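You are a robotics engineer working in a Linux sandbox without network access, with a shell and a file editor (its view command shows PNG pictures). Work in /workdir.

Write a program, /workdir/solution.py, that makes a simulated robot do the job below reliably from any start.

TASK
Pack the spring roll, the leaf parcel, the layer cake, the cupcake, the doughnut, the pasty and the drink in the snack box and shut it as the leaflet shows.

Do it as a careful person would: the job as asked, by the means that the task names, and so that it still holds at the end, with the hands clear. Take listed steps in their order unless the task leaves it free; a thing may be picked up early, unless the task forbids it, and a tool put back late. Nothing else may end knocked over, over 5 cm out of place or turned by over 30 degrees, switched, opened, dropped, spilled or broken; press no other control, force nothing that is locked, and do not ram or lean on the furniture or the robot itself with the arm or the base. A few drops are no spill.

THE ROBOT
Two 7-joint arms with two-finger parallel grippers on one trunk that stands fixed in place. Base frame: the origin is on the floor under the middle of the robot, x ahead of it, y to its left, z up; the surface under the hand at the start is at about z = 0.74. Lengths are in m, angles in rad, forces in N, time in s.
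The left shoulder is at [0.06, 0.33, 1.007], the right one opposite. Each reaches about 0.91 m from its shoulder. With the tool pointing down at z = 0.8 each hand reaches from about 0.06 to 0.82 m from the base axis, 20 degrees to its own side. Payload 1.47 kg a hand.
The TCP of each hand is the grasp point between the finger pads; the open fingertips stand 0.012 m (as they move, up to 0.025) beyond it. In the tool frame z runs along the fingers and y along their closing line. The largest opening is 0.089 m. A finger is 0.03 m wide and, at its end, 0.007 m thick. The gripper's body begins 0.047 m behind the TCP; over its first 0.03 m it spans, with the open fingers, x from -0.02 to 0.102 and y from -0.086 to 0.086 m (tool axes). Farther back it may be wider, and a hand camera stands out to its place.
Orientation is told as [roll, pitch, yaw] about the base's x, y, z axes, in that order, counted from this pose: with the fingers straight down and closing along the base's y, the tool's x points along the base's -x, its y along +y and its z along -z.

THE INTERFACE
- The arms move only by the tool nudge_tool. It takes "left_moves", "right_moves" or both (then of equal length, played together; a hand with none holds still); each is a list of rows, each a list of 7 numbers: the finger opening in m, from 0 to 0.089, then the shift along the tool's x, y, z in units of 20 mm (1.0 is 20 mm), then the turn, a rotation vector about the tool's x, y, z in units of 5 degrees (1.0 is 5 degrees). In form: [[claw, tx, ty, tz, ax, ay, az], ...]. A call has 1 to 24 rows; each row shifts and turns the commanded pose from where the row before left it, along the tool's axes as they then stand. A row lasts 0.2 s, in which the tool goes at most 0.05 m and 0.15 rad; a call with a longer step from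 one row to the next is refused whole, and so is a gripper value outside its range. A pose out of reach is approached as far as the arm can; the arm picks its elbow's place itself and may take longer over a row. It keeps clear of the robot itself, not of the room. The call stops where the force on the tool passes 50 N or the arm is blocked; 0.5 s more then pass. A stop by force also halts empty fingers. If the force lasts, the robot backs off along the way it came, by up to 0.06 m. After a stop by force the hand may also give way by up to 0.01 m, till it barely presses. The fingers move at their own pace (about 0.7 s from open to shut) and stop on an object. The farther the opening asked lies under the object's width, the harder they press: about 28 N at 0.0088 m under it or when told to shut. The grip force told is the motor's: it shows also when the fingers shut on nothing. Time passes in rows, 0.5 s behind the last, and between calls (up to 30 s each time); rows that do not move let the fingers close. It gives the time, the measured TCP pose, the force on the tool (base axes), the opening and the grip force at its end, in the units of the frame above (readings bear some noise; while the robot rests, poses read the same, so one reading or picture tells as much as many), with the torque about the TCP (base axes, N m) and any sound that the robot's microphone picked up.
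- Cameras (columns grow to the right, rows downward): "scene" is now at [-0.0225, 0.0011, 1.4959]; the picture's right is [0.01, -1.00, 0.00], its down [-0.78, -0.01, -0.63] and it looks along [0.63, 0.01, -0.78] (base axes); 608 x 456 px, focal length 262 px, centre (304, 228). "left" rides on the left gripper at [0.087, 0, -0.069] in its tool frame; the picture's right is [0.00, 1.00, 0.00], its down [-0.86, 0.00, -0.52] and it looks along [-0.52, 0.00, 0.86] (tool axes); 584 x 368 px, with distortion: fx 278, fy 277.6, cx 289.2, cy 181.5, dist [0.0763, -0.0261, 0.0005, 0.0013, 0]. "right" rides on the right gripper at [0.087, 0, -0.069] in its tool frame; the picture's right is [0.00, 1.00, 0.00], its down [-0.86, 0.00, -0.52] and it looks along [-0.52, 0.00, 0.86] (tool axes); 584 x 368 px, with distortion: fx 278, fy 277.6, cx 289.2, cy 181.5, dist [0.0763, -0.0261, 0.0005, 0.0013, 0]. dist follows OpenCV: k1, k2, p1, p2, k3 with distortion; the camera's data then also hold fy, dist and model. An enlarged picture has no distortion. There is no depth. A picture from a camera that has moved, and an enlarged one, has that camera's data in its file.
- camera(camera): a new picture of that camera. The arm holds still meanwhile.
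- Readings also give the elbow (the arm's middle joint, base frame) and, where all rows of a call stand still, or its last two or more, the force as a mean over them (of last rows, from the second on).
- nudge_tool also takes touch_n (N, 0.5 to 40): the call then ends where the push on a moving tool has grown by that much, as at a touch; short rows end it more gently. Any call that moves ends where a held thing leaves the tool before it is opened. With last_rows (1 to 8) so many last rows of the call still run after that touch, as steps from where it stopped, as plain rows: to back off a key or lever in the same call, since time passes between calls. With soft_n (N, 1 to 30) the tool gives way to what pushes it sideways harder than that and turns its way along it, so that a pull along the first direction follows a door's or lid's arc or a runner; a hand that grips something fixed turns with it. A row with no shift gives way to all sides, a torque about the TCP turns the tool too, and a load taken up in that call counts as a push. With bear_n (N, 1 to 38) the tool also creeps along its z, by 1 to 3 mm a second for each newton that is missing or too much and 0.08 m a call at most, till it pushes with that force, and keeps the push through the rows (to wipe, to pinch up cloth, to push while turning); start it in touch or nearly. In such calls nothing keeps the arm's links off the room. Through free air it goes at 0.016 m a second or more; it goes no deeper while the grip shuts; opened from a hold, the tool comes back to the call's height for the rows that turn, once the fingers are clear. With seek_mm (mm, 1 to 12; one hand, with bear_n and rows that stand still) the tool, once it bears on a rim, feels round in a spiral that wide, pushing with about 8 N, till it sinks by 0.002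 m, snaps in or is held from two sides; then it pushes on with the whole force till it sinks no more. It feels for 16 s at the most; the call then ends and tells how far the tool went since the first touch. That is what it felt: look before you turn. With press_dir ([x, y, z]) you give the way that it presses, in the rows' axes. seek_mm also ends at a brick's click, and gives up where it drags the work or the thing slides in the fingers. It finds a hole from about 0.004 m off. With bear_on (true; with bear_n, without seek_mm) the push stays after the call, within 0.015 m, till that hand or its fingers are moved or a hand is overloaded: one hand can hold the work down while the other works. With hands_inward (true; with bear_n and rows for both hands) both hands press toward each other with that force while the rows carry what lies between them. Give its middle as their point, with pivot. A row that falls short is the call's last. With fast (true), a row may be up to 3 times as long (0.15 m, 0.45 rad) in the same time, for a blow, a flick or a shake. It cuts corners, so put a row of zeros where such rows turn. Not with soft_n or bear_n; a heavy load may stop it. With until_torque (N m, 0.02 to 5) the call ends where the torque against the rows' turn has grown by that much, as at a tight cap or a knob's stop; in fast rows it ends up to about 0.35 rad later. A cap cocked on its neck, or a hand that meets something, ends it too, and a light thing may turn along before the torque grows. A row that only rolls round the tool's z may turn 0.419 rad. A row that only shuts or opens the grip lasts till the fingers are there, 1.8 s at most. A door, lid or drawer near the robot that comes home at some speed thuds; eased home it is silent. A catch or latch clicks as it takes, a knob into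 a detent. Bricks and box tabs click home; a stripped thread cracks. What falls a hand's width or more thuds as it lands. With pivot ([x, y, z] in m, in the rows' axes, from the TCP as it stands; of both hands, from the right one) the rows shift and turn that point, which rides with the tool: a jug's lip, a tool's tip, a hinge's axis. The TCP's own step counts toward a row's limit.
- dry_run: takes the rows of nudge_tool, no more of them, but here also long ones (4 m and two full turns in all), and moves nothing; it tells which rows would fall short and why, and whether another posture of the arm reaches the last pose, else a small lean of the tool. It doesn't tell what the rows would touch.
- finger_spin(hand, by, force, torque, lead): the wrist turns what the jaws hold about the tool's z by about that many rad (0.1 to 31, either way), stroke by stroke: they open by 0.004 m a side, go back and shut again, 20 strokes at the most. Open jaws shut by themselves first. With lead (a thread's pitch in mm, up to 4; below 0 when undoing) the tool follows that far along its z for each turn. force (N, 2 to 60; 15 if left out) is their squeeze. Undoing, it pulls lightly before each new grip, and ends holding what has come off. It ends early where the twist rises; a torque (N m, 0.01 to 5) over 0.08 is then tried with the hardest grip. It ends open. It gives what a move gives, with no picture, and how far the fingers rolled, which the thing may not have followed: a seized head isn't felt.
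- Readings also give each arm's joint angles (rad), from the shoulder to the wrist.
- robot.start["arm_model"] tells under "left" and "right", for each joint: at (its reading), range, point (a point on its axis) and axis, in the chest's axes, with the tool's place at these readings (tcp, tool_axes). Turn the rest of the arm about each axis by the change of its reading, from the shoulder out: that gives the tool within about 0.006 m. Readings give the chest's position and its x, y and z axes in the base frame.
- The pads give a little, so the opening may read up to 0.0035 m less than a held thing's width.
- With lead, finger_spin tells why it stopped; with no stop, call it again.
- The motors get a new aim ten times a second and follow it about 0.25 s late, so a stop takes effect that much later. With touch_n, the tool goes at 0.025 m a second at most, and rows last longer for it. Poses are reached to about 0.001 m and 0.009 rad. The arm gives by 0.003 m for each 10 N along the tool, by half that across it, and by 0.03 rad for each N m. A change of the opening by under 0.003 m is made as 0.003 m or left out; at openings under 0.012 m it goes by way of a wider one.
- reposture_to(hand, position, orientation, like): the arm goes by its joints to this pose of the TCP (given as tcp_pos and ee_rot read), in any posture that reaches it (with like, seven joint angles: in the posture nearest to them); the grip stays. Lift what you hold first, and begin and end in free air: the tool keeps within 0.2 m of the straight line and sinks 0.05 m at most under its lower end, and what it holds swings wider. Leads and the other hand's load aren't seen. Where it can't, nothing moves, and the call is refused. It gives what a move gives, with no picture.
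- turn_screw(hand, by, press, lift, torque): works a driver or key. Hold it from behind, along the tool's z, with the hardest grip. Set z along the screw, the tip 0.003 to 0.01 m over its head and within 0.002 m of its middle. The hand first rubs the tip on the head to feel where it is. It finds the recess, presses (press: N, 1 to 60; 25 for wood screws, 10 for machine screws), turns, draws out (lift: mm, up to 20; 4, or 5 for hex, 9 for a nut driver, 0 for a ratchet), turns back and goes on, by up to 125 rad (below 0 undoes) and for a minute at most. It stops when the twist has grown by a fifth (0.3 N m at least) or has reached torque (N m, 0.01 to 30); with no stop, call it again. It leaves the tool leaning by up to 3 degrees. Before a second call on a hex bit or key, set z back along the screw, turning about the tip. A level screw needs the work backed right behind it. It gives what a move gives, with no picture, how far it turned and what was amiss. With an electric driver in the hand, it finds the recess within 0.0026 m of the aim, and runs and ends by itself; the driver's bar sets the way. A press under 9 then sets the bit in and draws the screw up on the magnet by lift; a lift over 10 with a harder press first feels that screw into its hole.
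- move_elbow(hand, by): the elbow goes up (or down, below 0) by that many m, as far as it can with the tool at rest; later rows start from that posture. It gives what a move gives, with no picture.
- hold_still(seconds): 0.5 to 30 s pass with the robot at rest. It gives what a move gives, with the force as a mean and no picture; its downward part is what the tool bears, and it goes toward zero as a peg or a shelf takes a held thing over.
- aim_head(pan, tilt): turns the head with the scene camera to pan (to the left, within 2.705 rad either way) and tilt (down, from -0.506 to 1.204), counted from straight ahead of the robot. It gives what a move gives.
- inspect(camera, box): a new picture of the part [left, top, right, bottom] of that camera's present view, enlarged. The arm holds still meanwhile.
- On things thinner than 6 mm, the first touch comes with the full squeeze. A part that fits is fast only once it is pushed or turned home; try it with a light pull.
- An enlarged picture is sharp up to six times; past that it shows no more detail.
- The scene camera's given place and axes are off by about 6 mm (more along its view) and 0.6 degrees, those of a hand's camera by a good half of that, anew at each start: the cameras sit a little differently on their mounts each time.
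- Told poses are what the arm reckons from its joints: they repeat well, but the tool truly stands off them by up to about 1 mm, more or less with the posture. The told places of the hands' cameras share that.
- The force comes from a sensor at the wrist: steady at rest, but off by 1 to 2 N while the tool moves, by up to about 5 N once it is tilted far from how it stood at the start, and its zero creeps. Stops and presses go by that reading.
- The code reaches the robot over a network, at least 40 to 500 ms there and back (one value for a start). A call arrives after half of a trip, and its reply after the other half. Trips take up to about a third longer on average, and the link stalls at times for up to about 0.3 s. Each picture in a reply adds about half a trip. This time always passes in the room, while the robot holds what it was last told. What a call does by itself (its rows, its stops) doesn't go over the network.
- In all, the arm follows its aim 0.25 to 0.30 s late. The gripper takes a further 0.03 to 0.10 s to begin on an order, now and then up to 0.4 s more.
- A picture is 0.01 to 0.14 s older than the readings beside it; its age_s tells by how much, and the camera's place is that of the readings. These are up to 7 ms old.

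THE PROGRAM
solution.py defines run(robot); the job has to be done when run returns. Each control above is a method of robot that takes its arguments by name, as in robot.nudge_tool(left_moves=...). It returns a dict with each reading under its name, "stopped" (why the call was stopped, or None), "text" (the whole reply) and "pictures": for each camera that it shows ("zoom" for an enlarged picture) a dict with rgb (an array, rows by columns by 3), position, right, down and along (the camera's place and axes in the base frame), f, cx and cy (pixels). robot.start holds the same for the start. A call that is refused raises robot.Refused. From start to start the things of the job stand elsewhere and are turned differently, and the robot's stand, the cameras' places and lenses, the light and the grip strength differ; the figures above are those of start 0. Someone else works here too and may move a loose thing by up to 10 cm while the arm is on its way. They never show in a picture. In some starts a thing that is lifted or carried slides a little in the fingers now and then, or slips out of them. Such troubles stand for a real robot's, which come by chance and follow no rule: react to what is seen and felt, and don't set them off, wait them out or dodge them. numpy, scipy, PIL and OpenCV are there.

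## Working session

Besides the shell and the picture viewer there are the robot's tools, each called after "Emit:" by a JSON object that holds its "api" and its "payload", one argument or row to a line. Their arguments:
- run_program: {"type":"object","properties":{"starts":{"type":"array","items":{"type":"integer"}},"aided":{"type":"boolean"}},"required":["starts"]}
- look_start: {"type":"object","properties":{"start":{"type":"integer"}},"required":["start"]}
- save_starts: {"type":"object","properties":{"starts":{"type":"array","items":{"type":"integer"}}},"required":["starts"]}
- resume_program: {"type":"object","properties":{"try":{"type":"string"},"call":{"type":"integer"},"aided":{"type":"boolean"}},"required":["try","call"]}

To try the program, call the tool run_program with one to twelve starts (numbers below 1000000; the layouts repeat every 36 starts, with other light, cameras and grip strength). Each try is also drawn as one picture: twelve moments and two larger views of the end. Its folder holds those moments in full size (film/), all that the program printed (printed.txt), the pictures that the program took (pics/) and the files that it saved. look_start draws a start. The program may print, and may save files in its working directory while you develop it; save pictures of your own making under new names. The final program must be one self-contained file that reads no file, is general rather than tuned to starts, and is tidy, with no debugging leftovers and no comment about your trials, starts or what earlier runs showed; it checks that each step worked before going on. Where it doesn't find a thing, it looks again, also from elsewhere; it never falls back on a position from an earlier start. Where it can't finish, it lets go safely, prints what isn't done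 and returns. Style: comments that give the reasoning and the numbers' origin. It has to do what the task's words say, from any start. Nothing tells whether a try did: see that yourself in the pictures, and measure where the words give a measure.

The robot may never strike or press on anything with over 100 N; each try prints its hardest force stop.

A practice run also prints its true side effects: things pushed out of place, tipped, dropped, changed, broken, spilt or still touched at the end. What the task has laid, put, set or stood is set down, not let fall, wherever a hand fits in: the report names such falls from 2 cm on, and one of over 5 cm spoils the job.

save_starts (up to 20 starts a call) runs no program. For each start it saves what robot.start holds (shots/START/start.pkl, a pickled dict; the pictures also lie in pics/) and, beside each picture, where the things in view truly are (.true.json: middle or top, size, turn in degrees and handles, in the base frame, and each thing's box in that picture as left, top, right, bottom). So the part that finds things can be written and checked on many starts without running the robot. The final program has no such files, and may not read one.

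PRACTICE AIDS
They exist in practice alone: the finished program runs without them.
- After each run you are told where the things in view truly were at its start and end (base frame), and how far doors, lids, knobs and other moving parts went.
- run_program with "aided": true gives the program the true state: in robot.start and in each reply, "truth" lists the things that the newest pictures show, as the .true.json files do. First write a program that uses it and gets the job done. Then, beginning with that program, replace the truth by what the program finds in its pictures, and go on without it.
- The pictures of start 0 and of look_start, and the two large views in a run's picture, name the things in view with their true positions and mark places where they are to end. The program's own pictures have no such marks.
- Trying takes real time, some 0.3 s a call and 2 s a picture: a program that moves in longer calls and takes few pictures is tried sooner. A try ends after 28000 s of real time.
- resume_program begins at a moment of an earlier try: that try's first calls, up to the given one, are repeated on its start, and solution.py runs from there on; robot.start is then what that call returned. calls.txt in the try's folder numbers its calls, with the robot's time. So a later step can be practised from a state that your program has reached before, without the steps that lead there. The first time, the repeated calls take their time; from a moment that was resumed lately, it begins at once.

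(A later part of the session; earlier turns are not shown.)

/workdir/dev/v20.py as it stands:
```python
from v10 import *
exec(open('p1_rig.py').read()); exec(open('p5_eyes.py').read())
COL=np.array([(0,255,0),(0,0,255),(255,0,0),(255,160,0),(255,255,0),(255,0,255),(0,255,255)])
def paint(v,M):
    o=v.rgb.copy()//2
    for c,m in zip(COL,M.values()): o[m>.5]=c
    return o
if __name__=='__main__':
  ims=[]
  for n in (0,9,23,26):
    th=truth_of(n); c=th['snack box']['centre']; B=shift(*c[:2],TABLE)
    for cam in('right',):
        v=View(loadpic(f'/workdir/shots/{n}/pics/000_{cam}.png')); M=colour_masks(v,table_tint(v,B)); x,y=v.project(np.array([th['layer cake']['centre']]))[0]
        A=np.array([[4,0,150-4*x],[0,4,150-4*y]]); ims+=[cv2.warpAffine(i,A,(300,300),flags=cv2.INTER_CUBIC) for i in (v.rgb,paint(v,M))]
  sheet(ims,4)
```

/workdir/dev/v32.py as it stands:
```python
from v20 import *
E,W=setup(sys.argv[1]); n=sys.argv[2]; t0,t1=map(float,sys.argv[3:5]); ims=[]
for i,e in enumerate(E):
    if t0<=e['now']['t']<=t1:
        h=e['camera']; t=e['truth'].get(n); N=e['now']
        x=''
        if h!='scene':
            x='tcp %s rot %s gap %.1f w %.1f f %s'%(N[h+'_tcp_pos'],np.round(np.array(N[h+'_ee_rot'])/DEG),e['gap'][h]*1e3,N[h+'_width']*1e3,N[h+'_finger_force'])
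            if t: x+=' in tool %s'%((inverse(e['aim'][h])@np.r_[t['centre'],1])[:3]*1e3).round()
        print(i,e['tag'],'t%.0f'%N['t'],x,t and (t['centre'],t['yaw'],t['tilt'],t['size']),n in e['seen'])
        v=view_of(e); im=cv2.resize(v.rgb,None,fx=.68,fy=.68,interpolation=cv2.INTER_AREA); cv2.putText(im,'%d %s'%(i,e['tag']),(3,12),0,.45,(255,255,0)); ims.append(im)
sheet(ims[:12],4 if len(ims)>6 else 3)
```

View /workdir/pics/a.png

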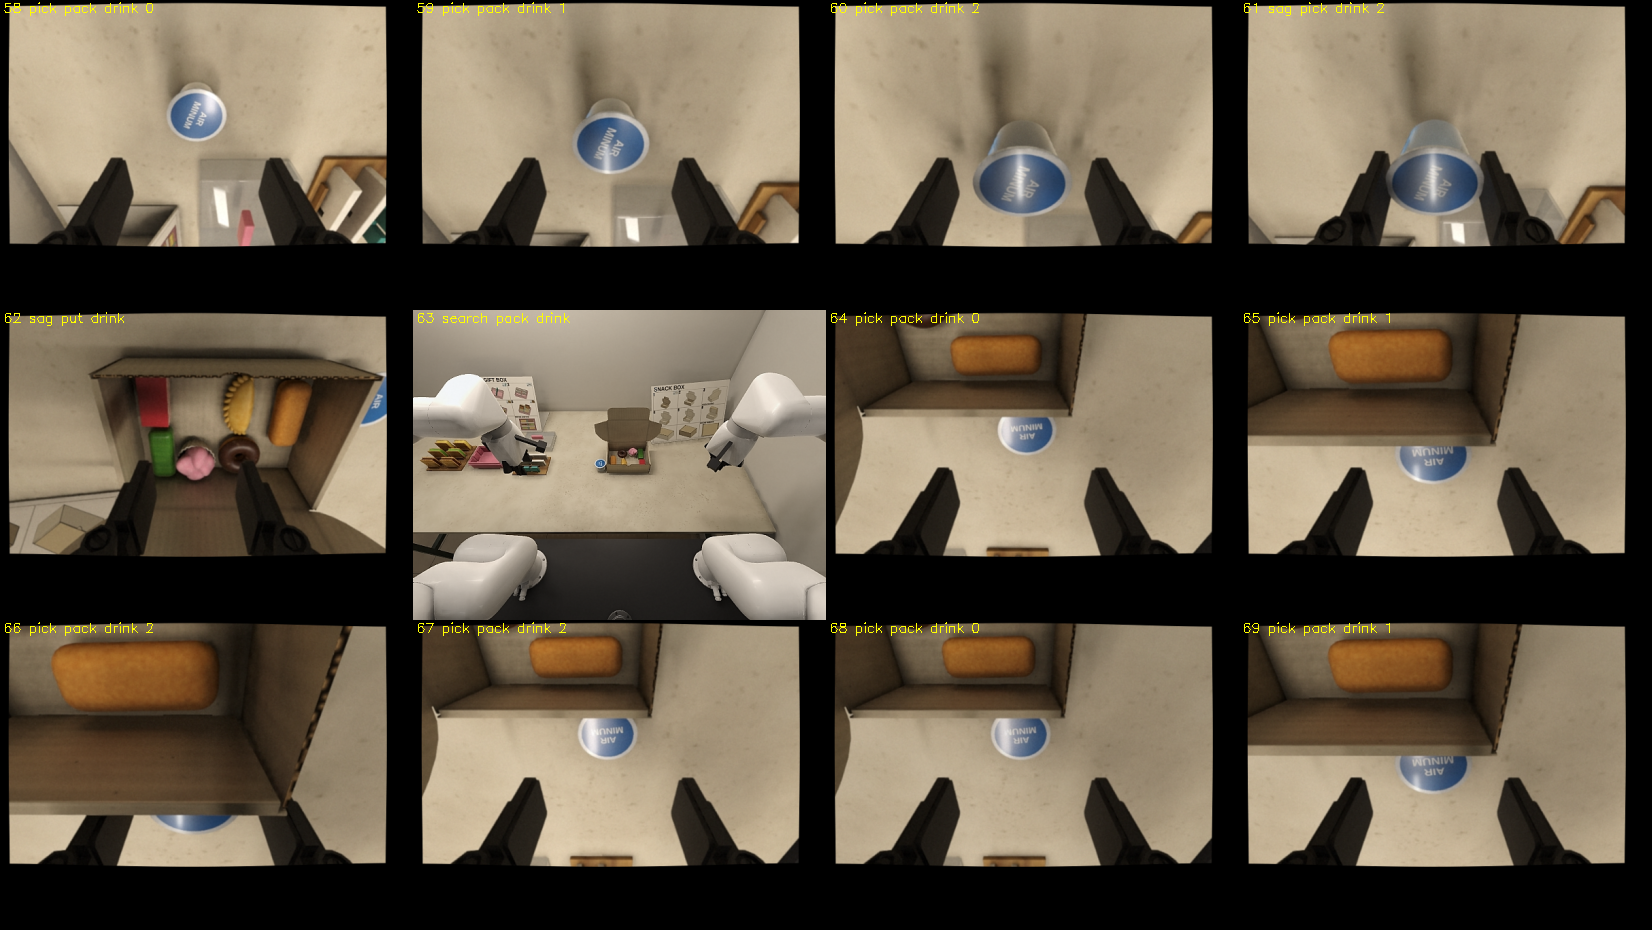

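Emit:
{"api": "run_program", "payload": {
  "starts": [79,81,82,86,87,88,89,90],
  "aided": true
}}

```text
start 79: the program ran to its end; ended at 670 s after 363 calls; force stops 0; side effects: none; picture: runs/069_start79/film.png
truly, at the start (base frame, m): spring roll middle [0.408, -0.116, 0.753], turned 26.0 degrees; snack box inside top [0.559, 0.06, 0.742], turned -90.0 degrees; leaf parcel middle [0.55, -0.149, 0.752], turned 174.0 degrees; layer cake middle [0.716, 0.138, 0.752], turned 109.0 degrees; cupcake middle [0.39, 0.15, 0.759], turned 48.0 degrees; doughnut middle [0.479, 0.341, 0.751], turned 77.0 degrees; pasty middle [0.796, 0.249, 0.75], turned 93.0 degrees; drink middle [0.658, 0.335, 0.76], turned -170.0 degrees; snack box middle [0.555, 0.06, 0.741], turned -90.0 degrees; snack box left lid wing middle [0.628, 0.185, 0.886], turned to 0.0 degrees (shut 90.0, open 0.0); snack box left wall top middle [0.555, 0.164, 0.811], turned to 90.0 degrees (shut 90.0, open 0.0); snack box tuck flap middle [0.628, 0.06, 0.988], turned to 0.0 degrees (shut 90.0, open 0.0); snack box left outer wall middle [0.555, 0.166, 0.776], turned to 89.6 degrees (shut 90.0, open 0.0); snack box left inner wall middle [0.555, 0.161, 0.776], turned to 90.0 degrees (shut 90.0, open 0.0); snack box lid middle [0.628, 0.06, 0.883], turned to 0.0 degrees (shut 90.0, open 0.0); snack box right lid wing middle [0.629, -0.064, 0.886], turned to 0.0 degrees (shut 90.0, open 0.0)
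truly, at the end (base frame, m): spring roll middle [0.54, 0.135, 0.755], turned 179.0 degrees; doughnut middle [0.597, 0.087, 0.753], turned 52.0 degrees; pasty middle [0.528, 0.08, 0.752], turned -2.0 degrees; snack box middle [0.555, 0.061, 0.741], turned -91.0 degrees; snack box left wall top middle [0.557, 0.164, 0.811], turned to 90.0 degrees (shut 90.0, open 0.0); snack box left lid wing middle [0.555, 0.159, 0.783], turned to 88.6 degrees (shut 90.0, open 0.0); snack box left outer wall middle [0.557, 0.167, 0.776], turned to 89.6 degrees (shut 90.0, open 0.0); snack box left inner wall middle [0.557, 0.162, 0.776], turned to 90.0 degrees (shut 90.0, open 0.0); short teal divider middle [0.485, 0.555, 0.768], turned -90.0 degrees; snack box tuck flap middle [0.483, 0.062, 0.778], turned to 90.4 degrees (shut 90.0, open 0.0); snack box front wall middle [0.481, 0.062, 0.776], turned to 89.2 degrees (shut 90.0, open 0.0); long white divider middle [0.525, 0.555, 0.768], turned -90.0 degrees; snack box lid middle [0.555, 0.061, 0.811], turned to 89.3 degrees (shut 90.0, open 0.0); divider rack middle [0.525, 0.555, 0.75], turned -90.0 degrees; snack box right wall top middle [0.553, -0.043, 0.811], turned to 90.0 degrees (shut 90.0, open 0.0); long white divider middle [0.565, 0.555, 0.768], turned -90.0 degrees
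truly, parts that move: snack box left lid wing turns from 90 (shut) to 0 (open) degrees: 0 at the start, -0.4 to 93.9 on the way, 88.6 at the end; snack box left wall top turns from 90 (shut) to 0 (open) degrees: 90 at the start, 89.8 to 90.1 on the way, 90 at the end; snack box tuck flap turns from 90 (shut) to 0 (open) degrees: 0 at the start, 0 to 126 on the way, 90.4 at the end; snack box left outer wall turns from 90 (shut) to 0 (open) degrees: 89.6 at the start, 89.6 to 89.9 on the way, 89.6 at the end; snack box left inner wall turns from 90 (shut) to 0 (open) degrees: 90 at the start, 89.8 to 90.3 on the way, 90 at the end; snack box lid turns from 90 (shut) to 0 (open) degrees: 0 at the start, 0 to 89.3 on the way, 89.3 at the end; snack box right lid wing turns from 90 (shut) to 0 (open) degrees: 0 at the start, 0 to 94.6 on the way, 88.9 at the end; snack box right wall top turns from 90 (shut) to 0 (open) degrees: 90 at the start, 89.9 to 90.3 on the way, 90 at the end
leaflet [ 0.174 -0.336] 7.7 0.34
survey t32 box [-1.  1.] spri 2 leaf 2 laye 1 cupc 10 doug 1 past 1 drin 2
sprin r 0.8 0.0 ok s p t96
leaf  r 0.7 0.0 ok s p p t171
layer cake room [-0.08 -0.08] []
layer l 0.8 0.0 ok s p t261
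cupca l 0.7 0.0 ok s p t321
dough l 0.9 0.0 ok s p t381
pasty l 3.1 0.7 aside
pasty l 1.0 0.0 ok s t478
drink l 0.4 0.0 ok room 3 s 15,-3/0 t529
  drag leaf parcel [-3.  0.] 0.0021 1.3
shut 0.82 0.84 0.75 0.58
All seven are in the box, and it is shut.

start 81: the program ran to its end; ended at 701 s after 385 calls; force stops 0; side effects: snack pasty was dropped, not set down; pasty was let fall 10 cm into its place; picture: runs/069_start81/film.png
truly, at the start (base frame, m): spring roll middle [0.601, -0.168, 0.753], turned -64.0 degrees; snack box inside top [0.559, 0.01, 0.742], turned -90.0 degrees; leaf parcel middle [0.577, -0.31, 0.752], turned 2.0 degrees; layer cake middle [0.392, 0.013, 0.752], turned 143.0 degrees; doughnut middle [0.702, 0.332, 0.751], turned 45.0 degrees; pasty middle [0.532, 0.259, 0.75], turned -66.0 degrees; drink middle [0.752, 0.11, 0.76], turned -14.0 degrees; snack box middle [0.555, 0.01, 0.741], turned -90.0 degrees; snack box left lid wing middle [0.629, 0.135, 0.886], turned to 0.0 degrees (shut 90.0, open 0.0); snack box left wall top middle [0.555, 0.114, 0.811], turned to 90.0 degrees (shut 90.0, open 0.0); snack box tuck flap middle [0.629, 0.01, 0.988], turned to 0.0 degrees (shut 90.0, open 0.0); snack box right lid wing middle [0.629, -0.115, 0.886], turned to 0.0 degrees (shut 90.0, open 0.0); snack box left front ear middle [0.515, 0.114, 0.774], turned to 89.6 degrees (shut 90.0, open 0.0); snack box left outer wall middle [0.555, 0.116, 0.776], turned to 89.6 degrees (shut 90.0, open 0.0); snack box right wall top middle [0.555, -0.094, 0.811], turned to 90.0 degrees (shut 90.0, open 0.0); snack box left inner wall middle [0.555, 0.111, 0.776], turned to 90.0 degrees (shut 90.0, open 0.0)
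truly, at the end (base frame, m): spring roll middle [0.546, 0.084, 0.755], turned 1.0 degrees; snack box inside top [0.566, 0.01, 0.742], turned -90.0 degrees; doughnut middle [0.606, 0.039, 0.753], turned -26.0 degrees; pasty middle [0.535, 0.03, 0.752], turned 177.0 degrees; snack box middle [0.562, 0.01, 0.741], turned -90.0 degrees; short teal divider middle [0.485, 0.505, 0.768], turned -90.0 degrees; long white divider middle [0.525, 0.505, 0.768], turned -90.0 degrees; snack box left wall top middle [0.563, 0.113, 0.811], turned to 89.8 degrees (shut 90.0, open 0.0); divider rack middle [0.525, 0.505, 0.75], turned -90.0 degrees; snack box right wall top middle [0.562, -0.094, 0.811], turned to 90.3 degrees (shut 90.0, open 0.0); long white divider middle [0.565, 0.505, 0.768], turned -90.0 degrees; snack box left lid wing middle [0.561, 0.108, 0.783], turned to 89.0 degrees (shut 90.0, open 0.0); snack box left outer wall middle [0.563, 0.116, 0.776], turned to 89.6 degrees (shut 90.0, open 0.0); snack box left inner wall middle [0.563, 0.111, 0.776], turned to 89.8 degrees (shut 90.0, open 0.0); snack box front wall middle [0.489, 0.01, 0.776], turned to 89.2 degrees (shut 90.0, open 0.0); snack box tuck flap middle [0.491, 0.01, 0.776], turned to 89.7 degrees (shut 90.0, open 0.0)
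truly, parts that move: snack box left lid wing turns from 90 (shut) to 0 (open) degrees: 0 at the start, -0.1 to 94.7 on the way, 89 at the end; snack box left wall top turns from 90 (shut) to 0 (open) degrees: 90 at the start, 89.7 to 90 on the way, 89.8 at the end; snack box tuck flap turns from 90 (shut) to 0 (open) degrees: 0 at the start, 0 to 126.6 on the way, 89.7 at the end; snack box right lid wing turns from 90 (shut) to 0 (open) degrees: 0 at the start, -0.1 to 94.3 on the way, 88.6 at the end; snack box left front ear turns from 90 (shut) to 0 (open) degrees: 89.6 at the start, 89.6 to 89.6 on the way, 89.6 at the end; snack box left outer wall turns from 90 (shut) to 0 (open) degrees: 89.6 at the start, 89.6 to 89.6 on the way, 89.6 at the end; snack box right wall top turns from 90 (shut) to 0 (open) degrees: 90 at the start, 90 to 90.5 on the way, 90.3 at the end; snack box left inner wall turns from 90 (shut) to 0 (open) degrees: 90 at the start, 89.7 to 90 on the way, 89.8 at the end
leaflet [ 0.199 -0.379] 3.2 0.33
survey t31 box [ 3. -2.] spri 2 leaf 4 laye 1 cupc 2 doug 4 past 2 drin 3
spring roll room [0.   0.08] []
sprin r 0.7 0.0 ok s p t110
leaf  r 0.8 0.0 ok s p p t189
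layer r 0.8 0.0 ok s p 2,0/-5 t246
cupca r 0.7 0.0 ok s p t315
dough l 0.9 0.0 ok s p 2,5/0 box+[-2.  4.] t386
pasty l 0.9 0.0 ok   !! t=420 heard: thu
   lost on the way
pasty l 0.8 0.0 ok   moved at stage 2 False 0.0
pasty l 0.8 0.0 ok s t488
drink l 2.6 0.8 aside
drink l 0.5 0.0 ok s t587
shut 0.88 0.86 0.78 0.68
All seven are in the box, and it is shut.

start 82: the program ran to its end; ended at 694 s after 426 calls; force stops 0; side effects: none; picture: runs/069_start82/film.png
truly, at the start (base frame, m): spring roll middle [0.682, -0.231, 0.753], turned -31.0 degrees; snack box inside top [0.609, -0.04, 0.742], turned -90.0 degrees; leaf parcel middle [0.551, -0.241, 0.752], turned 134.0 degrees; cupcake middle [0.513, 0.318, 0.759], turned 37.0 degrees; doughnut middle [0.767, 0.133, 0.751], turned 86.0 degrees; pasty middle [0.632, 0.154, 0.75], turned -42.0 degrees; drink middle [0.884, 0.165, 0.76], turned -145.0 degrees; snack box middle [0.605, -0.04, 0.741], turned -90.0 degrees; snack box tuck flap middle [0.679, -0.04, 0.988], turned to 0.0 degrees (shut 90.0, open 0.0); snack box left wall top middle [0.605, 0.064, 0.811], turned to 90.0 degrees (shut 90.0, open 0.0); snack box right lid wing middle [0.679, -0.164, 0.886], turned to 0.0 degrees (shut 90.0, open 0.0); snack box left lid wing middle [0.678, 0.085, 0.886], turned to 0.0 degrees (shut 90.0, open 0.0); snack box right wall top middle [0.605, -0.144, 0.811], turned to 90.0 degrees (shut 90.0, open 0.0); snack box left front ear middle [0.565, 0.064, 0.774], turned to 89.6 degrees (shut 90.0, open 0.0); snack box right front ear middle [0.565, -0.143, 0.774], turned to 89.6 degrees (shut 90.0, open 0.0); snack box left outer wall middle [0.605, 0.066, 0.776], turned to 89.6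 degrees (shut 90.0, open 0.0)
truly, at the end (base frame, m): spring roll middle [0.587, 0.035, 0.755], turned 1.0 degrees; snack box inside top [0.609, -0.038, 0.742], turned -89.0 degrees; doughnut middle [0.648, -0.01, 0.753], turned 108.0 degrees; pasty middle [0.578, -0.02, 0.752], turned -179.0 degrees; snack box middle [0.605, -0.038, 0.741], turned -89.0 degrees; short teal divider middle [0.535, 0.455, 0.768], turned -90.0 degrees; long white divider middle [0.575, 0.455, 0.768], turned -90.0 degrees; divider rack middle [0.575, 0.455, 0.75], turned -90.0 degrees; snack box right wall top middle [0.605, -0.142, 0.811], turned to 90.5 degrees (shut 90.0, open 0.0); long white divider middle [0.615, 0.455, 0.768], turned -90.0 degrees; snack box front wall middle [0.531, -0.039, 0.776], turned to 89.2 degrees (shut 90.0, open 0.0); snack box tuck flap middle [0.533, -0.039, 0.776], turned to 89.5 degrees (shut 90.0, open 0.0); snack box lid middle [0.604, -0.038, 0.809], turned to 90.2 degrees (shut 90.0, open 0.0)
truly, parts that move: snack box tuck flap turns from 90 (shut) to 0 (open) degrees: 0 at the start, 0 to 128.2 on the way, 89.5 at the end; snack box left wall top turns from 90 (shut) to 0 (open) degrees: 90 at the start, 89.7 to 90 on the way, 89.8 at the end; snack box right lid wing turns from 90 (shut) to 0 (open) degrees: 0 at the start, 0 to 94.3 on the way, 88.5 at the end; snack box left lid wing turns from 90 (shut) to 0 (open) degrees: 0 at the start, -0.2 to 94.5 on the way, 89.1 at the end; snack box right wall top turns from 90 (shut) to 0 (open) degrees: 90 at the start, 90 to 90.7 on the way, 90.5 at the end; snack box left front ear turns from 90 (shut) to 0 (open) degrees: 89.6 at the start, 89.6 to 89.6 on the way, 89.6 at the end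; snack box right front ear turns from 90 (shut) to 0 (open) degrees: 89.6 at the start, 89.6 to 89.8 on the way, 89.6 at the end; snack box left outer wall turns from 90 (shut) to 0 (open) degrees: 89.6 at the start, 89.6 to 89.6 on the way, 89.6 at the end
leaflet [ 0.212 -0.388] -1.2 0.34
survey t15 box [ 0. -1.] spri 3 leaf 1 laye 3 cupc 1 doug 1 past 1 drin 0
spring roll room [0.   0.04] []
sprin r 0.7 0.0 ok s p t87
leaf  r 0.7 0.0 ok   gap 28.2 w 28.4 0.7 0.9
 s p p t159
layer cake room [-0.12  0.04] []
layer r 7.0 3.1 aside
   moved at stage 1 False 0.0
layer r 7.0 3.1 aside
layer r 0.9 0.0 ok s p t298
cupca l 0.9 0.2 ok   moved at stage 1 False 0.0
   no route
   no route
cupca l 4.6 0.2 ok s p t373
dough l 1.2 0.2 ok s p t434
pasty l 1.3 0.0 ok   gap 30.6 w 31.6 9.3 2.0
 s t481
drink l 2.6 0.8 aside
   moved at stage 2 False 0.0
drink l 2.6 0.8 aside
   sag2 0.0 [0.44 0.   0.   0.   0.   0.   0.   0.  ]
drink l 0.5 0.0 ok s t588
shut 0.88 0.87 0.79 0.78
All seven are in the box, and it is shut.

start 86: the program ran to its end; ended at 597 s after 342 calls; force stops 0; side effects: none; picture: runs/069_start86/film.png
truly, at the start (base frame, m): spring roll middle [0.564, -0.224, 0.753], turned -157.0 degrees; snack box inside top [0.609, -0.04, 0.742], turned -90.0 degrees; layer cake middle [0.771, 0.087, 0.752], turned -167.0 degrees; cupcake middle [0.419, -0.019, 0.759], turned -90.0 degrees; doughnut middle [0.532, 0.232, 0.751], turned 73.0 degrees; pasty middle [0.532, 0.139, 0.75], turned 13.0 degrees; drink middle [0.711, 0.18, 0.76], turned -148.0 degrees; snack box middle [0.605, -0.04, 0.741], turned -90.0 degrees; snack box tuck flap middle [0.679, -0.04, 0.988], turned to 0.0 degrees (shut 90.0, open 0.0); snack box right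 wall top middle [0.605, -0.144, 0.811], turned to 90.0 degrees (shut 90.0, open 0.0); snack box right lid wing middle [0.679, -0.165, 0.886], turned to 0.0 degrees (shut 90.0, open 0.0); snack box front wall middle [0.531, -0.04, 0.776], turned to 90.0 degrees (shut 90.0, open 0.0); snack box lid middle [0.679, -0.04, 0.883], turned to 0.0 degrees (shut 90.0, open 0.0); snack box left lid wing middle [0.679, 0.085, 0.886], turned to 0.0 degrees (shut 90.0, open 0.0); snack box right inner wall middle [0.605, -0.141, 0.776], turned to 90.0 degrees (shut 90.0, open 0.0); snack box right outer wall middle [0.605, -0.146, 0.776], turned to 89.6 degrees (shut 90.0, open 0.0)
truly, at the end (base frame, m): spring roll middle [0.587, 0.031, 0.755], turned 0.0 degrees; snack box inside top [0.609, -0.042, 0.742], turned -90.0 degrees; doughnut middle [0.646, -0.015, 0.753], turned 74.0 degrees; pasty middle [0.578, -0.022, 0.752], turned 0.0 degrees; snack box middle [0.605, -0.042, 0.741], turned -90.0 degrees; short teal divider middle [0.535, 0.455, 0.768], turned -90.0 degrees; long white divider middle [0.575, 0.455, 0.768], turned -90.0 degrees; snack box right wall top middle [0.604, -0.145, 0.811], turned to 90.2 degrees (shut 90.0, open 0.0); divider rack middle [0.575, 0.455, 0.75], turned -90.0 degrees; long white divider middle [0.615, 0.455, 0.768], turned -90.0 degrees; snack box front wall middle [0.531, -0.041, 0.776], turned to 89.2 degrees (shut 90.0, open 0.0); snack box tuck flap middle [0.533, -0.041, 0.776], turned to 89.5 degrees (shut 90.0, open 0.0); snack box left wall top middle [0.605, 0.062, 0.811], turned to 90.2 degrees (shut 90.0, open 0.0); snack box lid middle [0.604, -0.042, 0.809], turned to 90.2 degrees (shut 90.0, open 0.0); snack box left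 lid wing middle [0.603, 0.057, 0.782], turned to 88.6 degrees (shut 90.0, open 0.0); snack box left outer wall middle [0.605, 0.064, 0.776], turned to 89.6 degrees (shut 90.0, open 0.0)
truly, parts that move: snack box tuck flap turns from 90 (shut) to 0 (open) degrees: 0 at the start, 0 to 127.7 on the way, 89.5 at the end; snack box right wall top turns from 90 (shut) to 0 (open) degrees: 90 at the start, 90 to 90.4 on the way, 90.2 at the end; snack box right lid wing turns from 90 (shut) to 0 (open) degrees: 0 at the start, 0 to 95 on the way, 88.8 at the end; snack box front wall turns from 90 (shut) to 0 (open) degrees: 90 at the start, 89.2 to 90 on the way, 89.2 at the end; snack box lid turns from 90 (shut) to 0 (open) degrees: 0 at the start, -0.1 to 90.2 on the way, 90.2 at the end; snack box left lid wing turns from 90 (shut) to 0 (open) degrees: 0 at the start, -0.1 to 94.1 on the way, 88.6 at the end; snack box right inner wall turns from 90 (shut) to 0 (open) degrees: 90 at the start, 89.6 to 90 on the way, 89.6 at the end; snack box right outer wall turns from 90 (shut) to 0 (open) degrees: 89.6 at the start, 89.6 to 89.7 on the way, 89.6 at the end
leaflet [ 0.161 -0.283] -3.2 0.37
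survey t29 box [-1. -1.] spri 4 leaf 4 laye 12 cupc 6 doug 1 past 3 drin 5
sprin r 1.3 0.0 ok s -3,-7/1 p t90
leaf parcel room [-0.08 -0.12] []
leaf  l 2.5 0.4 aside
leaf  l 0.8 0.0 ok s p 0,-2/-7 p t225
layer l 1.0 0.2 ok s p t288
cupca r 0.7 0.0 ok s p t348
dough l 0.9 0.0 ok s p t402
pasty l 0.9 0.0 ok s 1,-4/0 t447
drink l 0.4 0.0 ok s t493
shut 0.79 0.87 0.76 0.75
All seven are in the box, and it is shut.

start 87: the program ran to its end; ended at 724 s after 401 calls; force stops 0; side effects: none; picture: runs/069_start87/film.png
truly, at the start (base frame, m): spring roll middle [0.669, -0.115, 0.753], turned 126.0 degrees; snack box inside top [0.609, 0.06, 0.742], turned -90.0 degrees; leaf parcel middle [0.523, -0.123, 0.752], turned -34.0 degrees; layer cake middle [0.745, -0.162, 0.752], turned -98.0 degrees; cupcake middle [0.812, 0.025, 0.759], turned 22.0 degrees; doughnut middle [0.534, 0.333, 0.751], turned -4.0 degrees; pasty middle [0.774, 0.202, 0.75], turned 155.0 degrees; drink middle [0.821, 0.307, 0.76], turned -59.0 degrees; snack box middle [0.605, 0.06, 0.741], turned -90.0 degrees; snack box right lid wing middle [0.679, -0.064, 0.886], turned to 0.0 degrees (shut 90.0, open 0.0); snack box right wall top middle [0.605, -0.044, 0.811], turned to 90.0 degrees (shut 90.0, open 0.0); snack box left lid wing middle [0.678, 0.185, 0.886], turned to 0.0 degrees (shut 90.0, open 0.0); snack box left wall top middle [0.605, 0.164, 0.811], turned to 90.0 degrees (shut 90.0, open 0.0); snack box right outer wall middle [0.605, -0.046, 0.776], turned to 89.6 degrees (shut 90.0, open 0.0); snack box right inner wall middle [0.605, -0.041, 0.776], turned to 90.0 degrees (shut 90.0, open 0.0); snack box left front ear middle [0.565, 0.164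, 0.774], turned to 89.6 degrees (shut 90.0, open 0.0)
truly, at the end (base frame, m): spring roll middle [0.589, 0.133, 0.755], turned -2.0 degrees; snack box inside top [0.61, 0.058, 0.742], turned -90.0 degrees; doughnut middle [0.646, 0.086, 0.753], turned -27.0 degrees; pasty middle [0.576, 0.077, 0.752], turned 179.0 degrees; snack box middle [0.606, 0.058, 0.741], turned -90.0 degrees; snack box left wall top middle [0.606, 0.162, 0.811], turned to 90.2 degrees (shut 90.0, open 0.0); snack box left lid wing middle [0.603, 0.157, 0.783], turned to 88.5 degrees (shut 90.0, open 0.0); snack box left outer wall middle [0.606, 0.164, 0.776], turned to 89.6 degrees (shut 90.0, open 0.0); snack box left inner wall middle [0.606, 0.16, 0.776], turned to 89.8 degrees (shut 90.0, open 0.0); snack box tuck flap middle [0.534, 0.058, 0.777], turned to 90.1 degrees (shut 90.0, open 0.0); snack box front wall middle [0.532, 0.058, 0.776], turned to 89.2 degrees (shut 90.0, open 0.0); snack box lid middle [0.605, 0.058, 0.81], turned to 89.5 degrees (shut 90.0, open 0.0); divider rack middle [0.575, 0.555, 0.75], turned -90.0 degrees; snack box right wall top middle [0.606, -0.045, 0.811], turned to 90.4 degrees (shut 90.0, open 0.0); long white divider middle [0.615, 0.555, 0.768], turned -90.0 degrees
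truly, parts that move: snack box right lid wing turns from 90 (shut) to 0 (open) degrees: 0 at the start, 0 to 94.6 on the way, 88.8 at the end; snack box right wall top turns from 90 (shut) to 0 (open) degrees: 90 at the start, 89.9 to 90.6 on the way, 90.4 at the end; snack box left lid wing turns from 90 (shut) to 0 (open) degrees: 0 at the start, -0.3 to 94.3 on the way, 88.5 at the end; snack box left wall top turns from 90 (shut) to 0 (open) degrees: 90 at the start, 89.8 to 90.3 on the way, 90.2 at the end; snack box right outer wall turns from 90 (shut) to 0 (open) degrees: 89.6 at the start, 89.6 to 89.7 on the way, 89.6 at the end; snack box right inner wall turns from 90 (shut) to 0 (open) degrees: 90 at the start, 89.4 to 90 on the way, 89.4 at the end; snack box left front ear turns from 90 (shut) to 0 (open) degrees: 89.6 at the start, 89.6 to 89.6 on the way, 89.6 at the end; snack box tuck flap turns from 90 (shut) to 0 (open) degrees: 0 at the start, 0 to 126.2 on the way, 90.1 at the end
leaflet [ 0.21  -0.357] 1.2 0.38
survey t33 box [  1. -10.] spri 3 leaf 3 laye 3 cupc 5 doug 1 past 11 drin 1
spring roll room [-0.08  0.  ] []
sprin r 0.8 0.0 ok s p t121
leaf  r 1.1 0.0 ok s p p t191
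layer r 0.8 0.0 ok s p 3,-2/-6 t255
cupcake room [-0.16 -0.08] []
cupca l 2.7 0.6 aside
cupca l 0.7 0.0 ok s p t387
dough l 0.9 0.0 ok s p -4,0/0 t450
pasty l 1.2 0.2 ok   sag2 0.0 [0.59 0.51 0.41 0.33 0.26 0.2  0.16 0.12]
 s -2,-4/8 t506
drink l 2.1 0.4 aside
drink l 0.5 0.0 ok s t590
  drag leaf parcel [-4.  0.] 0.0015 1.6
shut 0.71 0.87 0.78 0.71
All seven are in the box, and it is shut.

start 88: the program ran to its end; ended at 754 s after 453 calls; force stops 0; side effects: none; picture: runs/069_start88/film.png
truly, at the start (base frame, m): snack box inside top [0.559, -0.04, 0.742], turned -90.0 degrees; leaf parcel middle [0.417, -0.215, 0.752], turned -145.0 degrees; layer cake middle [0.628, -0.324, 0.752], turned -144.0 degrees; cupcake middle [0.707, 0.077, 0.759], turned 96.0 degrees; doughnut middle [0.814, 0.117, 0.751], turned -142.0 degrees; pasty middle [0.545, 0.195, 0.75], turned -22.0 degrees; drink middle [0.382, 0.247, 0.76], turned -5.0 degrees; snack box middle [0.555, -0.04, 0.741], turned -90.0 degrees; snack box right lid wing middle [0.629, -0.164, 0.886], turned to 0.0 degrees (shut 90.0, open 0.0); snack box tuck flap middle [0.629, -0.04, 0.988], turned to 0.0 degrees (shut 90.0, open 0.0); snack box right wall top middle [0.555, -0.144, 0.811], turned to 90.0 degrees (shut 90.0, open 0.0); snack box right front ear middle [0.515, -0.143, 0.774], turned to 89.6 degrees (shut 90.0, open 0.0); snack box lid middle [0.629, -0.04, 0.883], turned to 0.0 degrees (shut 90.0, open 0.0); snack box right inner wall middle [0.555, -0.141, 0.776], turned to 90.0 degrees (shut 90.0, open 0.0); snack box right outer wall middle [0.555, -0.146, 0.776], turned to 89.6 degrees (shut 90.0, open 0.0); snack box front wall middle [0.482, -0.04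, 0.776], turned to 90.0 degrees (shut 90.0, open 0.0)
truly, at the end (base frame, m): spring roll middle [0.551, 0.036, 0.755], turned -180.0 degrees; doughnut middle [0.609, -0.012, 0.753], turned -175.0 degrees; pasty middle [0.54, -0.018, 0.752], turned 178.0 degrees; snack box middle [0.566, -0.039, 0.741], turned -91.0 degrees; short teal divider middle [0.485, 0.455, 0.768], turned -90.0 degrees; long white divider middle [0.525, 0.455, 0.768], turned -90.0 degrees; snack box right front ear middle [0.523, -0.142, 0.775], turned to 89.6 degrees (shut 90.0, open 0.0); snack box right wall top middle [0.564, -0.142, 0.811], turned to 90.1 degrees (shut 90.0, open 0.0); divider rack middle [0.525, 0.455, 0.75], turned -90.0 degrees; long white divider middle [0.565, 0.455, 0.768], turned -90.0 degrees; snack box right lid wing middle [0.562, -0.137, 0.782], turned to 88.6 degrees (shut 90.0, open 0.0); snack box right outer wall middle [0.564, -0.145, 0.776], turned to 89.6 degrees (shut 90.0, open 0.0); snack box right inner wall middle [0.564, -0.14, 0.776], turned to 89.9 degrees (shut 90.0, open 0.0); snack box left wall top middle [0.568, 0.065, 0.811], turned to 89.8 degrees (shut 90.0, open 0.0); snack box front wall middle [0.492, -0.037, 0.776], turned to 89.2 degrees (shut 90.0, open 0.0); snack box tuck flap middle [0.494, -0.037, 0.775], turned to 89.1 degrees (shut 90.0, open 0.0)
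truly, parts that move: snack box right lid wing turns from 90 (shut) to 0 (open) degrees: 0 at the start, -0.5 to 94.5 on the way, 88.6 at the end; snack box tuck flap turns from 90 (shut) to 0 (open) degrees: 0 at the start, 0 to 125.7 on the way, 89.1 at the end; snack box right wall top turns from 90 (shut) to 0 (open) degrees: 90 at the start, 90 to 90.3 on the way, 90.1 at the end; snack box right front ear turns from 90 (shut) to 0 (open) degrees: 89.6 at the start, 89.6 to 89.7 on the way, 89.6 at the end; snack box lid turns from 90 (shut) to 0 (open) degrees: 0 at the start, -0.4 to 90.5 on the way, 90.5 at the end; snack box right inner wall turns from 90 (shut) to 0 (open) degrees: 90 at the start, 89.9 to 90.2 on the way, 89.9 at the end; snack box right outer wall turns from 90 (shut) to 0 (open) degrees: 89.6 at the start, 89.6 to 90 on the way, 89.6 at the end; snack box front wall turns from 90 (shut) to 0 (open) degrees: 90 at the start, 89.2 to 90 on the way, 89.2 at the end
leaflet [ 0.198 -0.373] 1.1 0.35
survey t30 box [5. 1.] spri 8 leaf 4 laye 4 cupc 5 doug 2 past 2 drin 5
spring roll room [-0.16  0.08] []
sprin r 4.9 2.8 aside
   gap 75.2 w 75.6 5.6 0.9
sprin r 0.7 0.0 ok s p t167
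leaf  r 0.8 0.0 ok s p p t239
layer r 0.8 0.0 ok   moved at stage 1 False 0.0
layer r 0.8 0.0 ok s p t314
cupca l 0.7 0.0 ok   !! t=343 heard: thu
   lost on the way
cupca l 2.4 0.4 aside
cupca l 1.0 0.2 ok   sag2 0.006 [0.72 0.9  0.81 0.63 0.49 0.38 0.3  0.23]
   sag 0.006 over -0.001
 s p t462
dough l 2.6 0.4 aside
   lost on the way
dough l 1.1 0.2 ok s p t561
pasty l 1.4 0.2 ok s t609
drink l 0.5 0.0 ok room 3 s t650
shut 0.90 0.87 0.76 0.71
All seven are in the box, and it is shut.

start 89: the program ran to its end; ended at 652 s after 401 calls; force stops 0; side effects: none; picture: runs/069_start89/film.png
truly, at the start (base frame, m): snack box inside top [0.609, 0.01, 0.742], turned -90.0 degrees; leaf parcel middle [0.7, 0.175, 0.752], turned 72.0 degrees; layer cake middle [0.67, -0.179, 0.752], turned -63.0 degrees; cupcake middle [0.452, 0.133, 0.759], turned -69.0 degrees; doughnut middle [0.895, 0.264, 0.751], turned -36.0 degrees; pasty middle [0.553, 0.327, 0.75], turned -155.0 degrees; drink middle [0.692, 0.324, 0.76], turned 99.0 degrees; snack box middle [0.605, 0.01, 0.741], turned -90.0 degrees; snack box tuck flap middle [0.679, 0.01, 0.988], turned to 0.0 degrees (shut 90.0, open 0.0); snack box right wall top middle [0.605, -0.094, 0.811], turned to 90.0 degrees (shut 90.0, open 0.0); snack box right lid wing middle [0.679, -0.114, 0.886], turned to 0.0 degrees (shut 90.0, open 0.0); snack box front wall middle [0.531, 0.01, 0.776], turned to 90.0 degrees (shut 90.0, open 0.0); snack box lid middle [0.679, 0.01, 0.883], turned to 0.0 degrees (shut 90.0, open 0.0); snack box right inner wall middle [0.605, -0.091, 0.776], turned to 90.0 degrees (shut 90.0, open 0.0); snack box right outer wall middle [0.605, -0.096, 0.776], turned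 to 89.6 degrees (shut 90.0, open 0.0); snack box left wall top middle [0.605, 0.114, 0.811], turned to 90.0 degrees (shut 90.0, open 0.0)
truly, at the end (base frame, m): spring roll middle [0.59, 0.084, 0.755], turned 0.0 degrees; doughnut middle [0.649, 0.036, 0.753], turned -110.0 degrees; pasty middle [0.58, 0.027, 0.752], turned 180.0 degrees; snack box middle [0.608, 0.011, 0.741], turned -90.0 degrees; short teal divider middle [0.535, 0.505, 0.768], turned -90.0 degrees; long white divider middle [0.575, 0.505, 0.768], turned -90.0 degrees; snack box left wall top middle [0.608, 0.114, 0.811], turned to 90.1 degrees (shut 90.0, open 0.0); divider rack middle [0.575, 0.505, 0.75], turned -90.0 degrees; snack box right wall top middle [0.608, -0.093, 0.811], turned to 90.1 degrees (shut 90.0, open 0.0); snack box left lid wing middle [0.606, 0.109, 0.782], turned to 88.5 degrees (shut 90.0, open 0.0); snack box left outer wall middle [0.608, 0.117, 0.776], turned to 89.6 degrees (shut 90.0, open 0.0); long white divider middle [0.615, 0.505, 0.768], turned -90.0 degrees; snack box left inner wall middle [0.608, 0.112, 0.776], turned to 90.0 degrees (shut 90.0, open 0.0); snack box front wall middle [0.534, 0.01, 0.776], turned to 89.2 degrees (shut 90.0, open 0.0); snack box tuck flap middle [0.536, 0.01, 0.775], turned to 89.3 degrees (shut 90.0, open 0.0)
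truly, parts that move: snack box tuck flap turns from 90 (shut) to 0 (open) degrees: 0 at the start, 0 to 126.5 on the way, 89.3 at the end; snack box right wall top turns from 90 (shut) to 0 (open) degrees: 90 at the start, 90 to 90.3 on the way, 90.1 at the end; snack box right lid wing turns from 90 (shut) to 0 (open) degrees: 0 at the start, 0 to 95.3 on the way, 88.7 at the end; snack box front wall turns from 90 (shut) to 0 (open) degrees: 90 at the start, 89.2 to 90 on the way, 89.2 at the end; snack box lid turns from 90 (shut) to 0 (open) degrees: 0 at the start, -0.3 to 90.4 on the way, 90.4 at the end; snack box right inner wall turns from 90 (shut) to 0 (open) degrees: 90 at the start, 89.8 to 90.1 on the way, 89.8 at the end; snack box right outer wall turns from 90 (shut) to 0 (open) degrees: 89.6 at the start, 89.6 to 90 on the way, 89.6 at the end; snack box left wall top turns from 90 (shut) to 0 (open) degrees: 90 at the start, 89.8 to 90.2 on the way, 90.1 at the end
leaflet [ 0.214 -0.386] 0.7 0.28
survey t29 box [0. 1.] spri 8 leaf 3 laye 2 cupc 2 doug 2 past 1 drin 1
spring roll room [-0.04  0.08] []
sprin r 2.8 0.6 aside
sprin r 0.8 0.0 ok s p t159
leaf parcel room [-0.04 -0.04] []
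leaf  l 0.9 0.0 ok s -6,0/0 p p t250
layer cake room [0.   0.04] []
layer r 0.7 0.0 ok s p 1,1/10 t323
cupca l 0.7 0.0 ok s p t375
dough l 3.1 0.8 aside
dough l 0.9 0.0 ok s p t472
pasty l 1.2 0.4 ok   gap 29.7 w 31.0 3.6 3.2
   sag2 0.0 [0.49 0.4  0.28 0.19 0.12 0.06 0.03 0.  ]
 s 1,-6/10 t515
drink l 0.4 0.0 ok room 2 s 0,-4/0 t558
shut 0.85 0.83 0.74 0.60
All seven are in the box, and it is shut.

start 90: the program ran to its end; ended at 773 s after 394 calls; force stops 0; side effects: none; picture: runs/069_start90/film.png
truly, at the start (base frame, m): spring roll middle [0.382, -0.306, 0.753], turned 142.0 degrees; snack box inside top [0.559, -0.04, 0.742], turned -90.0 degrees; leaf parcel middle [0.458, -0.22, 0.752], turned -89.0 degrees; layer cake middle [0.561, -0.211, 0.752], turned 78.0 degrees; cupcake middle [0.633, 0.234, 0.759], turned -165.0 degrees; doughnut middle [0.793, 0.079, 0.751], turned 145.0 degrees; pasty middle [0.731, 0.305, 0.75], turned 129.0 degrees; snack box middle [0.555, -0.04, 0.741], turned -90.0 degrees; snack box left lid wing middle [0.628, 0.085, 0.886], turned to 0.0 degrees (shut 90.0, open 0.0); snack box left wall top middle [0.555, 0.064, 0.811], turned to 90.0 degrees (shut 90.0, open 0.0); snack box left outer wall middle [0.555, 0.066, 0.776], turned to 89.6 degrees (shut 90.0, open 0.0); snack box left inner wall middle [0.555, 0.061, 0.776], turned to 90.0 degrees (shut 90.0, open 0.0); snack box tuck flap middle [0.629, -0.04, 0.988], turned to 0.0 degrees (shut 90.0, open 0.0); snack box lid middle [0.629, -0.04, 0.883], turned to 0.0 degrees (shut 90.0, open 0.0); snack box right lid wing middle [0.629, -0.164, 0.886], turned to 0.0 degrees (shut 90.0, open 0.0); snack box right wall top middle [0.555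, -0.144, 0.811], turned to 90.0 degrees (shut 90.0, open 0.0)
truly, at the end (base frame, m): spring roll middle [0.541, 0.037, 0.755], turned 179.0 degrees; snack box inside top [0.561, -0.038, 0.742], turned -90.0 degrees; doughnut middle [0.6, -0.01, 0.753], turned 72.0 degrees; pasty middle [0.532, -0.018, 0.752], turned 0.0 degrees; snack box middle [0.557, -0.037, 0.741], turned -90.0 degrees; short teal divider middle [0.485, 0.455, 0.768], turned -90.0 degrees; long white divider middle [0.525, 0.455, 0.768], turned -90.0 degrees; snack box right front ear middle [0.516, -0.141, 0.775], turned to 89.6 degrees (shut 90.0, open 0.0); snack box right wall top middle [0.556, -0.141, 0.811], turned to 90.5 degrees (shut 90.0, open 0.0); divider rack middle [0.525, 0.455, 0.75], turned -90.0 degrees; long white divider middle [0.565, 0.455, 0.768], turned -90.0 degrees; snack box right lid wing middle [0.554, -0.136, 0.783], turned to 88.6 degrees (shut 90.0, open 0.0); snack box right outer wall middle [0.556, -0.144, 0.776], turned to 89.6 degrees (shut 90.0, open 0.0); snack box left wall top middle [0.557, 0.066, 0.811], turned to 90.2 degrees (shut 90.0, open 0.0); snack box tuck flap middle [0.485, -0.037, 0.777], turned to 90.0 degrees (shut 90.0, open 0.0); snack box front wall middle [0.483, -0.037, 0.776], turned to 89.2 degrees (shut 90.0, open 0.0)
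truly, parts that move: snack box left lid wing turns from 90 (shut) to 0 (open) degrees: 0 at the start, -0.3 to 94.6 on the way, 88.6 at the end; snack box left wall top turns from 90 (shut) to 0 (open) degrees: 90 at the start, 89.9 to 90.3 on the way, 90.2 at the end; snack box left outer wall turns from 90 (shut) to 0 (open) degrees: 89.6 at the start, 89.6 to 89.7 on the way, 89.7 at the end; snack box left inner wall turns from 90 (shut) to 0 (open) degrees: 90 at the start, 89.9 to 90.1 on the way, 89.9 at the end; snack box tuck flap turns from 90 (shut) to 0 (open) degrees: 0 at the start, 0 to 125.9 on the way, 90 at the end; snack box lid turns from 90 (shut) to 0 (open) degrees: 0 at the start, -0.2 to 89.6 on the way, 89.6 at the end; snack box right lid wing turns from 90 (shut) to 0 (open) degrees: 0 at the start, 0 to 94.3 on the way, 88.6 at the end; snack box right wall top turns from 90 (shut) to 0 (open) degrees: 90 at the start, 89.9 to 90.7 on the way, 90.5 at the end
leaflet [ 0.165 -0.313] 2.7 0.35
survey t36 box [1. 2.] spri 2 leaf 2 laye 2 cupc 2 doug 2 past 5 drin 2
sprin r 0.8 0.0 ok s p t99
leaf  r 0.8 0.0 ok s p p t181
layer r 1.1 0.0 ok s p t248
cupca l 0.7 0.0 ok s p t314
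dough l 2.5 0.4 aside
dough l 1.0 0.0 ok s p t430
pasty l 3.2 0.9 aside
pasty l 1.0 0.0 ok s t533
drink room [-0.04 -0.04] []
drink l 2.4 0.6 aside
drink l 0.5 0.0 ok s -10,-2/0 t662
shut 0.83 0.85 0.77 0.66
All seven are in the box, and it is shut.
```

```bash
cd /workdir/dev; ls -la ../solution.py; python3 v32.py 069_start81 pasty 395 495; cat ../runs/069_start81/printed.txt | tail -12; ls ../runs/069_start81
```

```text
-rw-r--r-- 1 agent agent 98711 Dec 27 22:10 ../solution.py
48 pick pack pasty 0 t396 tcp [0.5343, 0.2638, 0.8501] rot [  0.   0. 121.] gap 54.0 w 54.1 f 0.1 in tool [  3.   4. 101.] ([0.532, 0.259, 0.75], -66.0, 0, [0.072, 0.032, 0.021]) True
49 pick pack pasty 1 t400 tcp [0.5324, 0.26, 0.8051] rot [  0.   0. 116.] gap 54.0 w 54.1 f 0.0 in tool [ 1.  0. 56.] ([0.532, 0.259, 0.75], -66.0, 0, [0.072, 0.032, 0.021]) True
50 pick pack pasty 2 t403 tcp [0.5319, 0.2601, 0.7707] rot [  0.   0. 117.] gap 54.0 w 54.1 f 0.0 in tool [ 1.  1. 21.] ([0.532, 0.259, 0.75], -66.0, 0, [0.072, 0.032, 0.021]) True
51 sag pick pasty 2 t412 tcp [0.5323, 0.2602, 0.8008] rot [  0.   0. 117.] gap 30.6 w 30.8 f 0.9 in tool [ 1.  1. 21.] ([0.532, 0.259, 0.78], -65.0, 0, [0.072, 0.032, 0.021]) True
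52 sag put pasty  t420 tcp [0.5282, 0.1052, 0.8682] rot [ 0. -0.  1.] gap 30.6 w 30.4 f 0.1 in tool [  4.  -3. 116.] ([0.525, 0.102, 0.752], 180.0, 0, [0.072, 0.032, 0.021]) True
53 pick pack pasty 0 t435 tcp [0.5287, 0.1029, 0.8523] rot [0. 0. 3.] gap 45.0 w 45.3 f 0.0 in tool [  4.  -0. 101.] ([0.525, 0.102, 0.752], 180.0, 0, [0.072, 0.032, 0.021]) True
54 pick pack pasty 1 t439 tcp [0.5291, 0.1025, 0.8074] rot [0. 0. 6.] gap 45.0 w 45.5 f 0.1 in tool [ 5.  1. 56.] ([0.525, 0.102, 0.752], 180.0, 0, [0.072, 0.032, 0.021]) True
55 pick pack pasty 2 t444 tcp [0.5295, 0.1009, 0.7726] rot [0. 0. 7.] gap 45.0 w 45.5 f 0.1 in tool [ 4.  1. 21.] ([0.525, 0.102, 0.752], 180.0, 0, [0.072, 0.032, 0.021]) True
56 pick pack pasty 2 t448 tcp [0.529, 0.1023, 0.8521] rot [-0.  0.  6.] gap 45.0 w 45.3 f 0.1 in tool [  5.   1. 101.] ([0.525, 0.102, 0.752], 180.0, 0, [0.072, 0.032, 0.021]) True
57 pick pack pasty 0 t453 tcp [0.5305, 0.1012, 0.8527] rot [-0.  0.  7.] gap 45.0 w 45.5 f 0.1 in tool [  5.   1. 101.] ([0.525, 0.102, 0.752], 180.0, 0, [0.072, 0.032, 0.021]) True
58 pick pack pasty 1 t457 tcp [0.5298, 0.103, 0.8077] rot [0. 0. 3.] gap 45.0 w 45.5 f 0.0 in tool [ 4. -1. 56.] ([0.525, 0.102, 0.752], 180.0, 0, [0.072, 0.032, 0.021]) True
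59 pick pack pasty 2 t460 tcp [0.5282, 0.1028, 0.7729] rot [0. 0. 4.] gap 45.0 w 45.3 f 0.0 in tool [ 3. -0. 21.] ([0.525, 0.102, 0.752], 180.0, 0, [0.072, 0.032, 0.021]) True
60 sag pick pasty 2 t470 tcp [0.5291, 0.1023, 0.8032] rot [-0.  0.  4.] gap 30.6 w 31.3 f 1.6 in tool [ 2. -0. 20.] ([0.526, 0.102, 0.783], 180.0, 0, [0.072, 0.032, 0.021]) True
61 sag put pasty  t474 tcp [0.5342, 0.1118, 0.8679] rot [ 0.  0. -0.] gap 30.6 w 31.3 f 1.4 in tool [ 3. -1. 21.] ([0.531, 0.111, 0.847], 176.0, 0, [0.072, 0.032, 0.021]) True
62 sag put pasty  t481 tcp [0.534, 0.1098, 0.8029] rot [0. 0. 0.] gap 30.6 w 31.3 f 1.8 in tool [ 3.  0. 21.] ([0.531, 0.11, 0.782], 176.0, 0, [0.072, 0.032, 0.021]) True
63 put pack pasty  t489 tcp [0.5329, 0.1095, 0.8675] rot [0. 0. 0.] gap 40.0 w 39.6 f 0.0 in tool [  3.   0. 116.] ([0.531, 0.11, 0.752], 178.0, 0, [0.072, 0.032, 0.021]) True
leaf  r 0.8 0.0 ok s p p t189
layer r 0.8 0.0 ok s p 2,0/-5 t246
cupca r 0.7 0.0 ok s p t315
dough l 0.9 0.0 ok s p 2,5/0 box+[-2.  4.] t386
pasty l 0.9 0.0 ok   !! t=420 heard: thu
   lost on the way
pasty l 0.8 0.0 ok   moved at stage 2 False 0.0
pasty l 0.8 0.0 ok s t488
drink l 2.6 0.8 aside
drink l 0.5 0.0 ok s t587
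shut 0.88 0.86 0.78 0.68
All seven are in the box, and it is shut.
calls.txt
film
film.png
log.pkl
pics
printed.txt
solution.py
```

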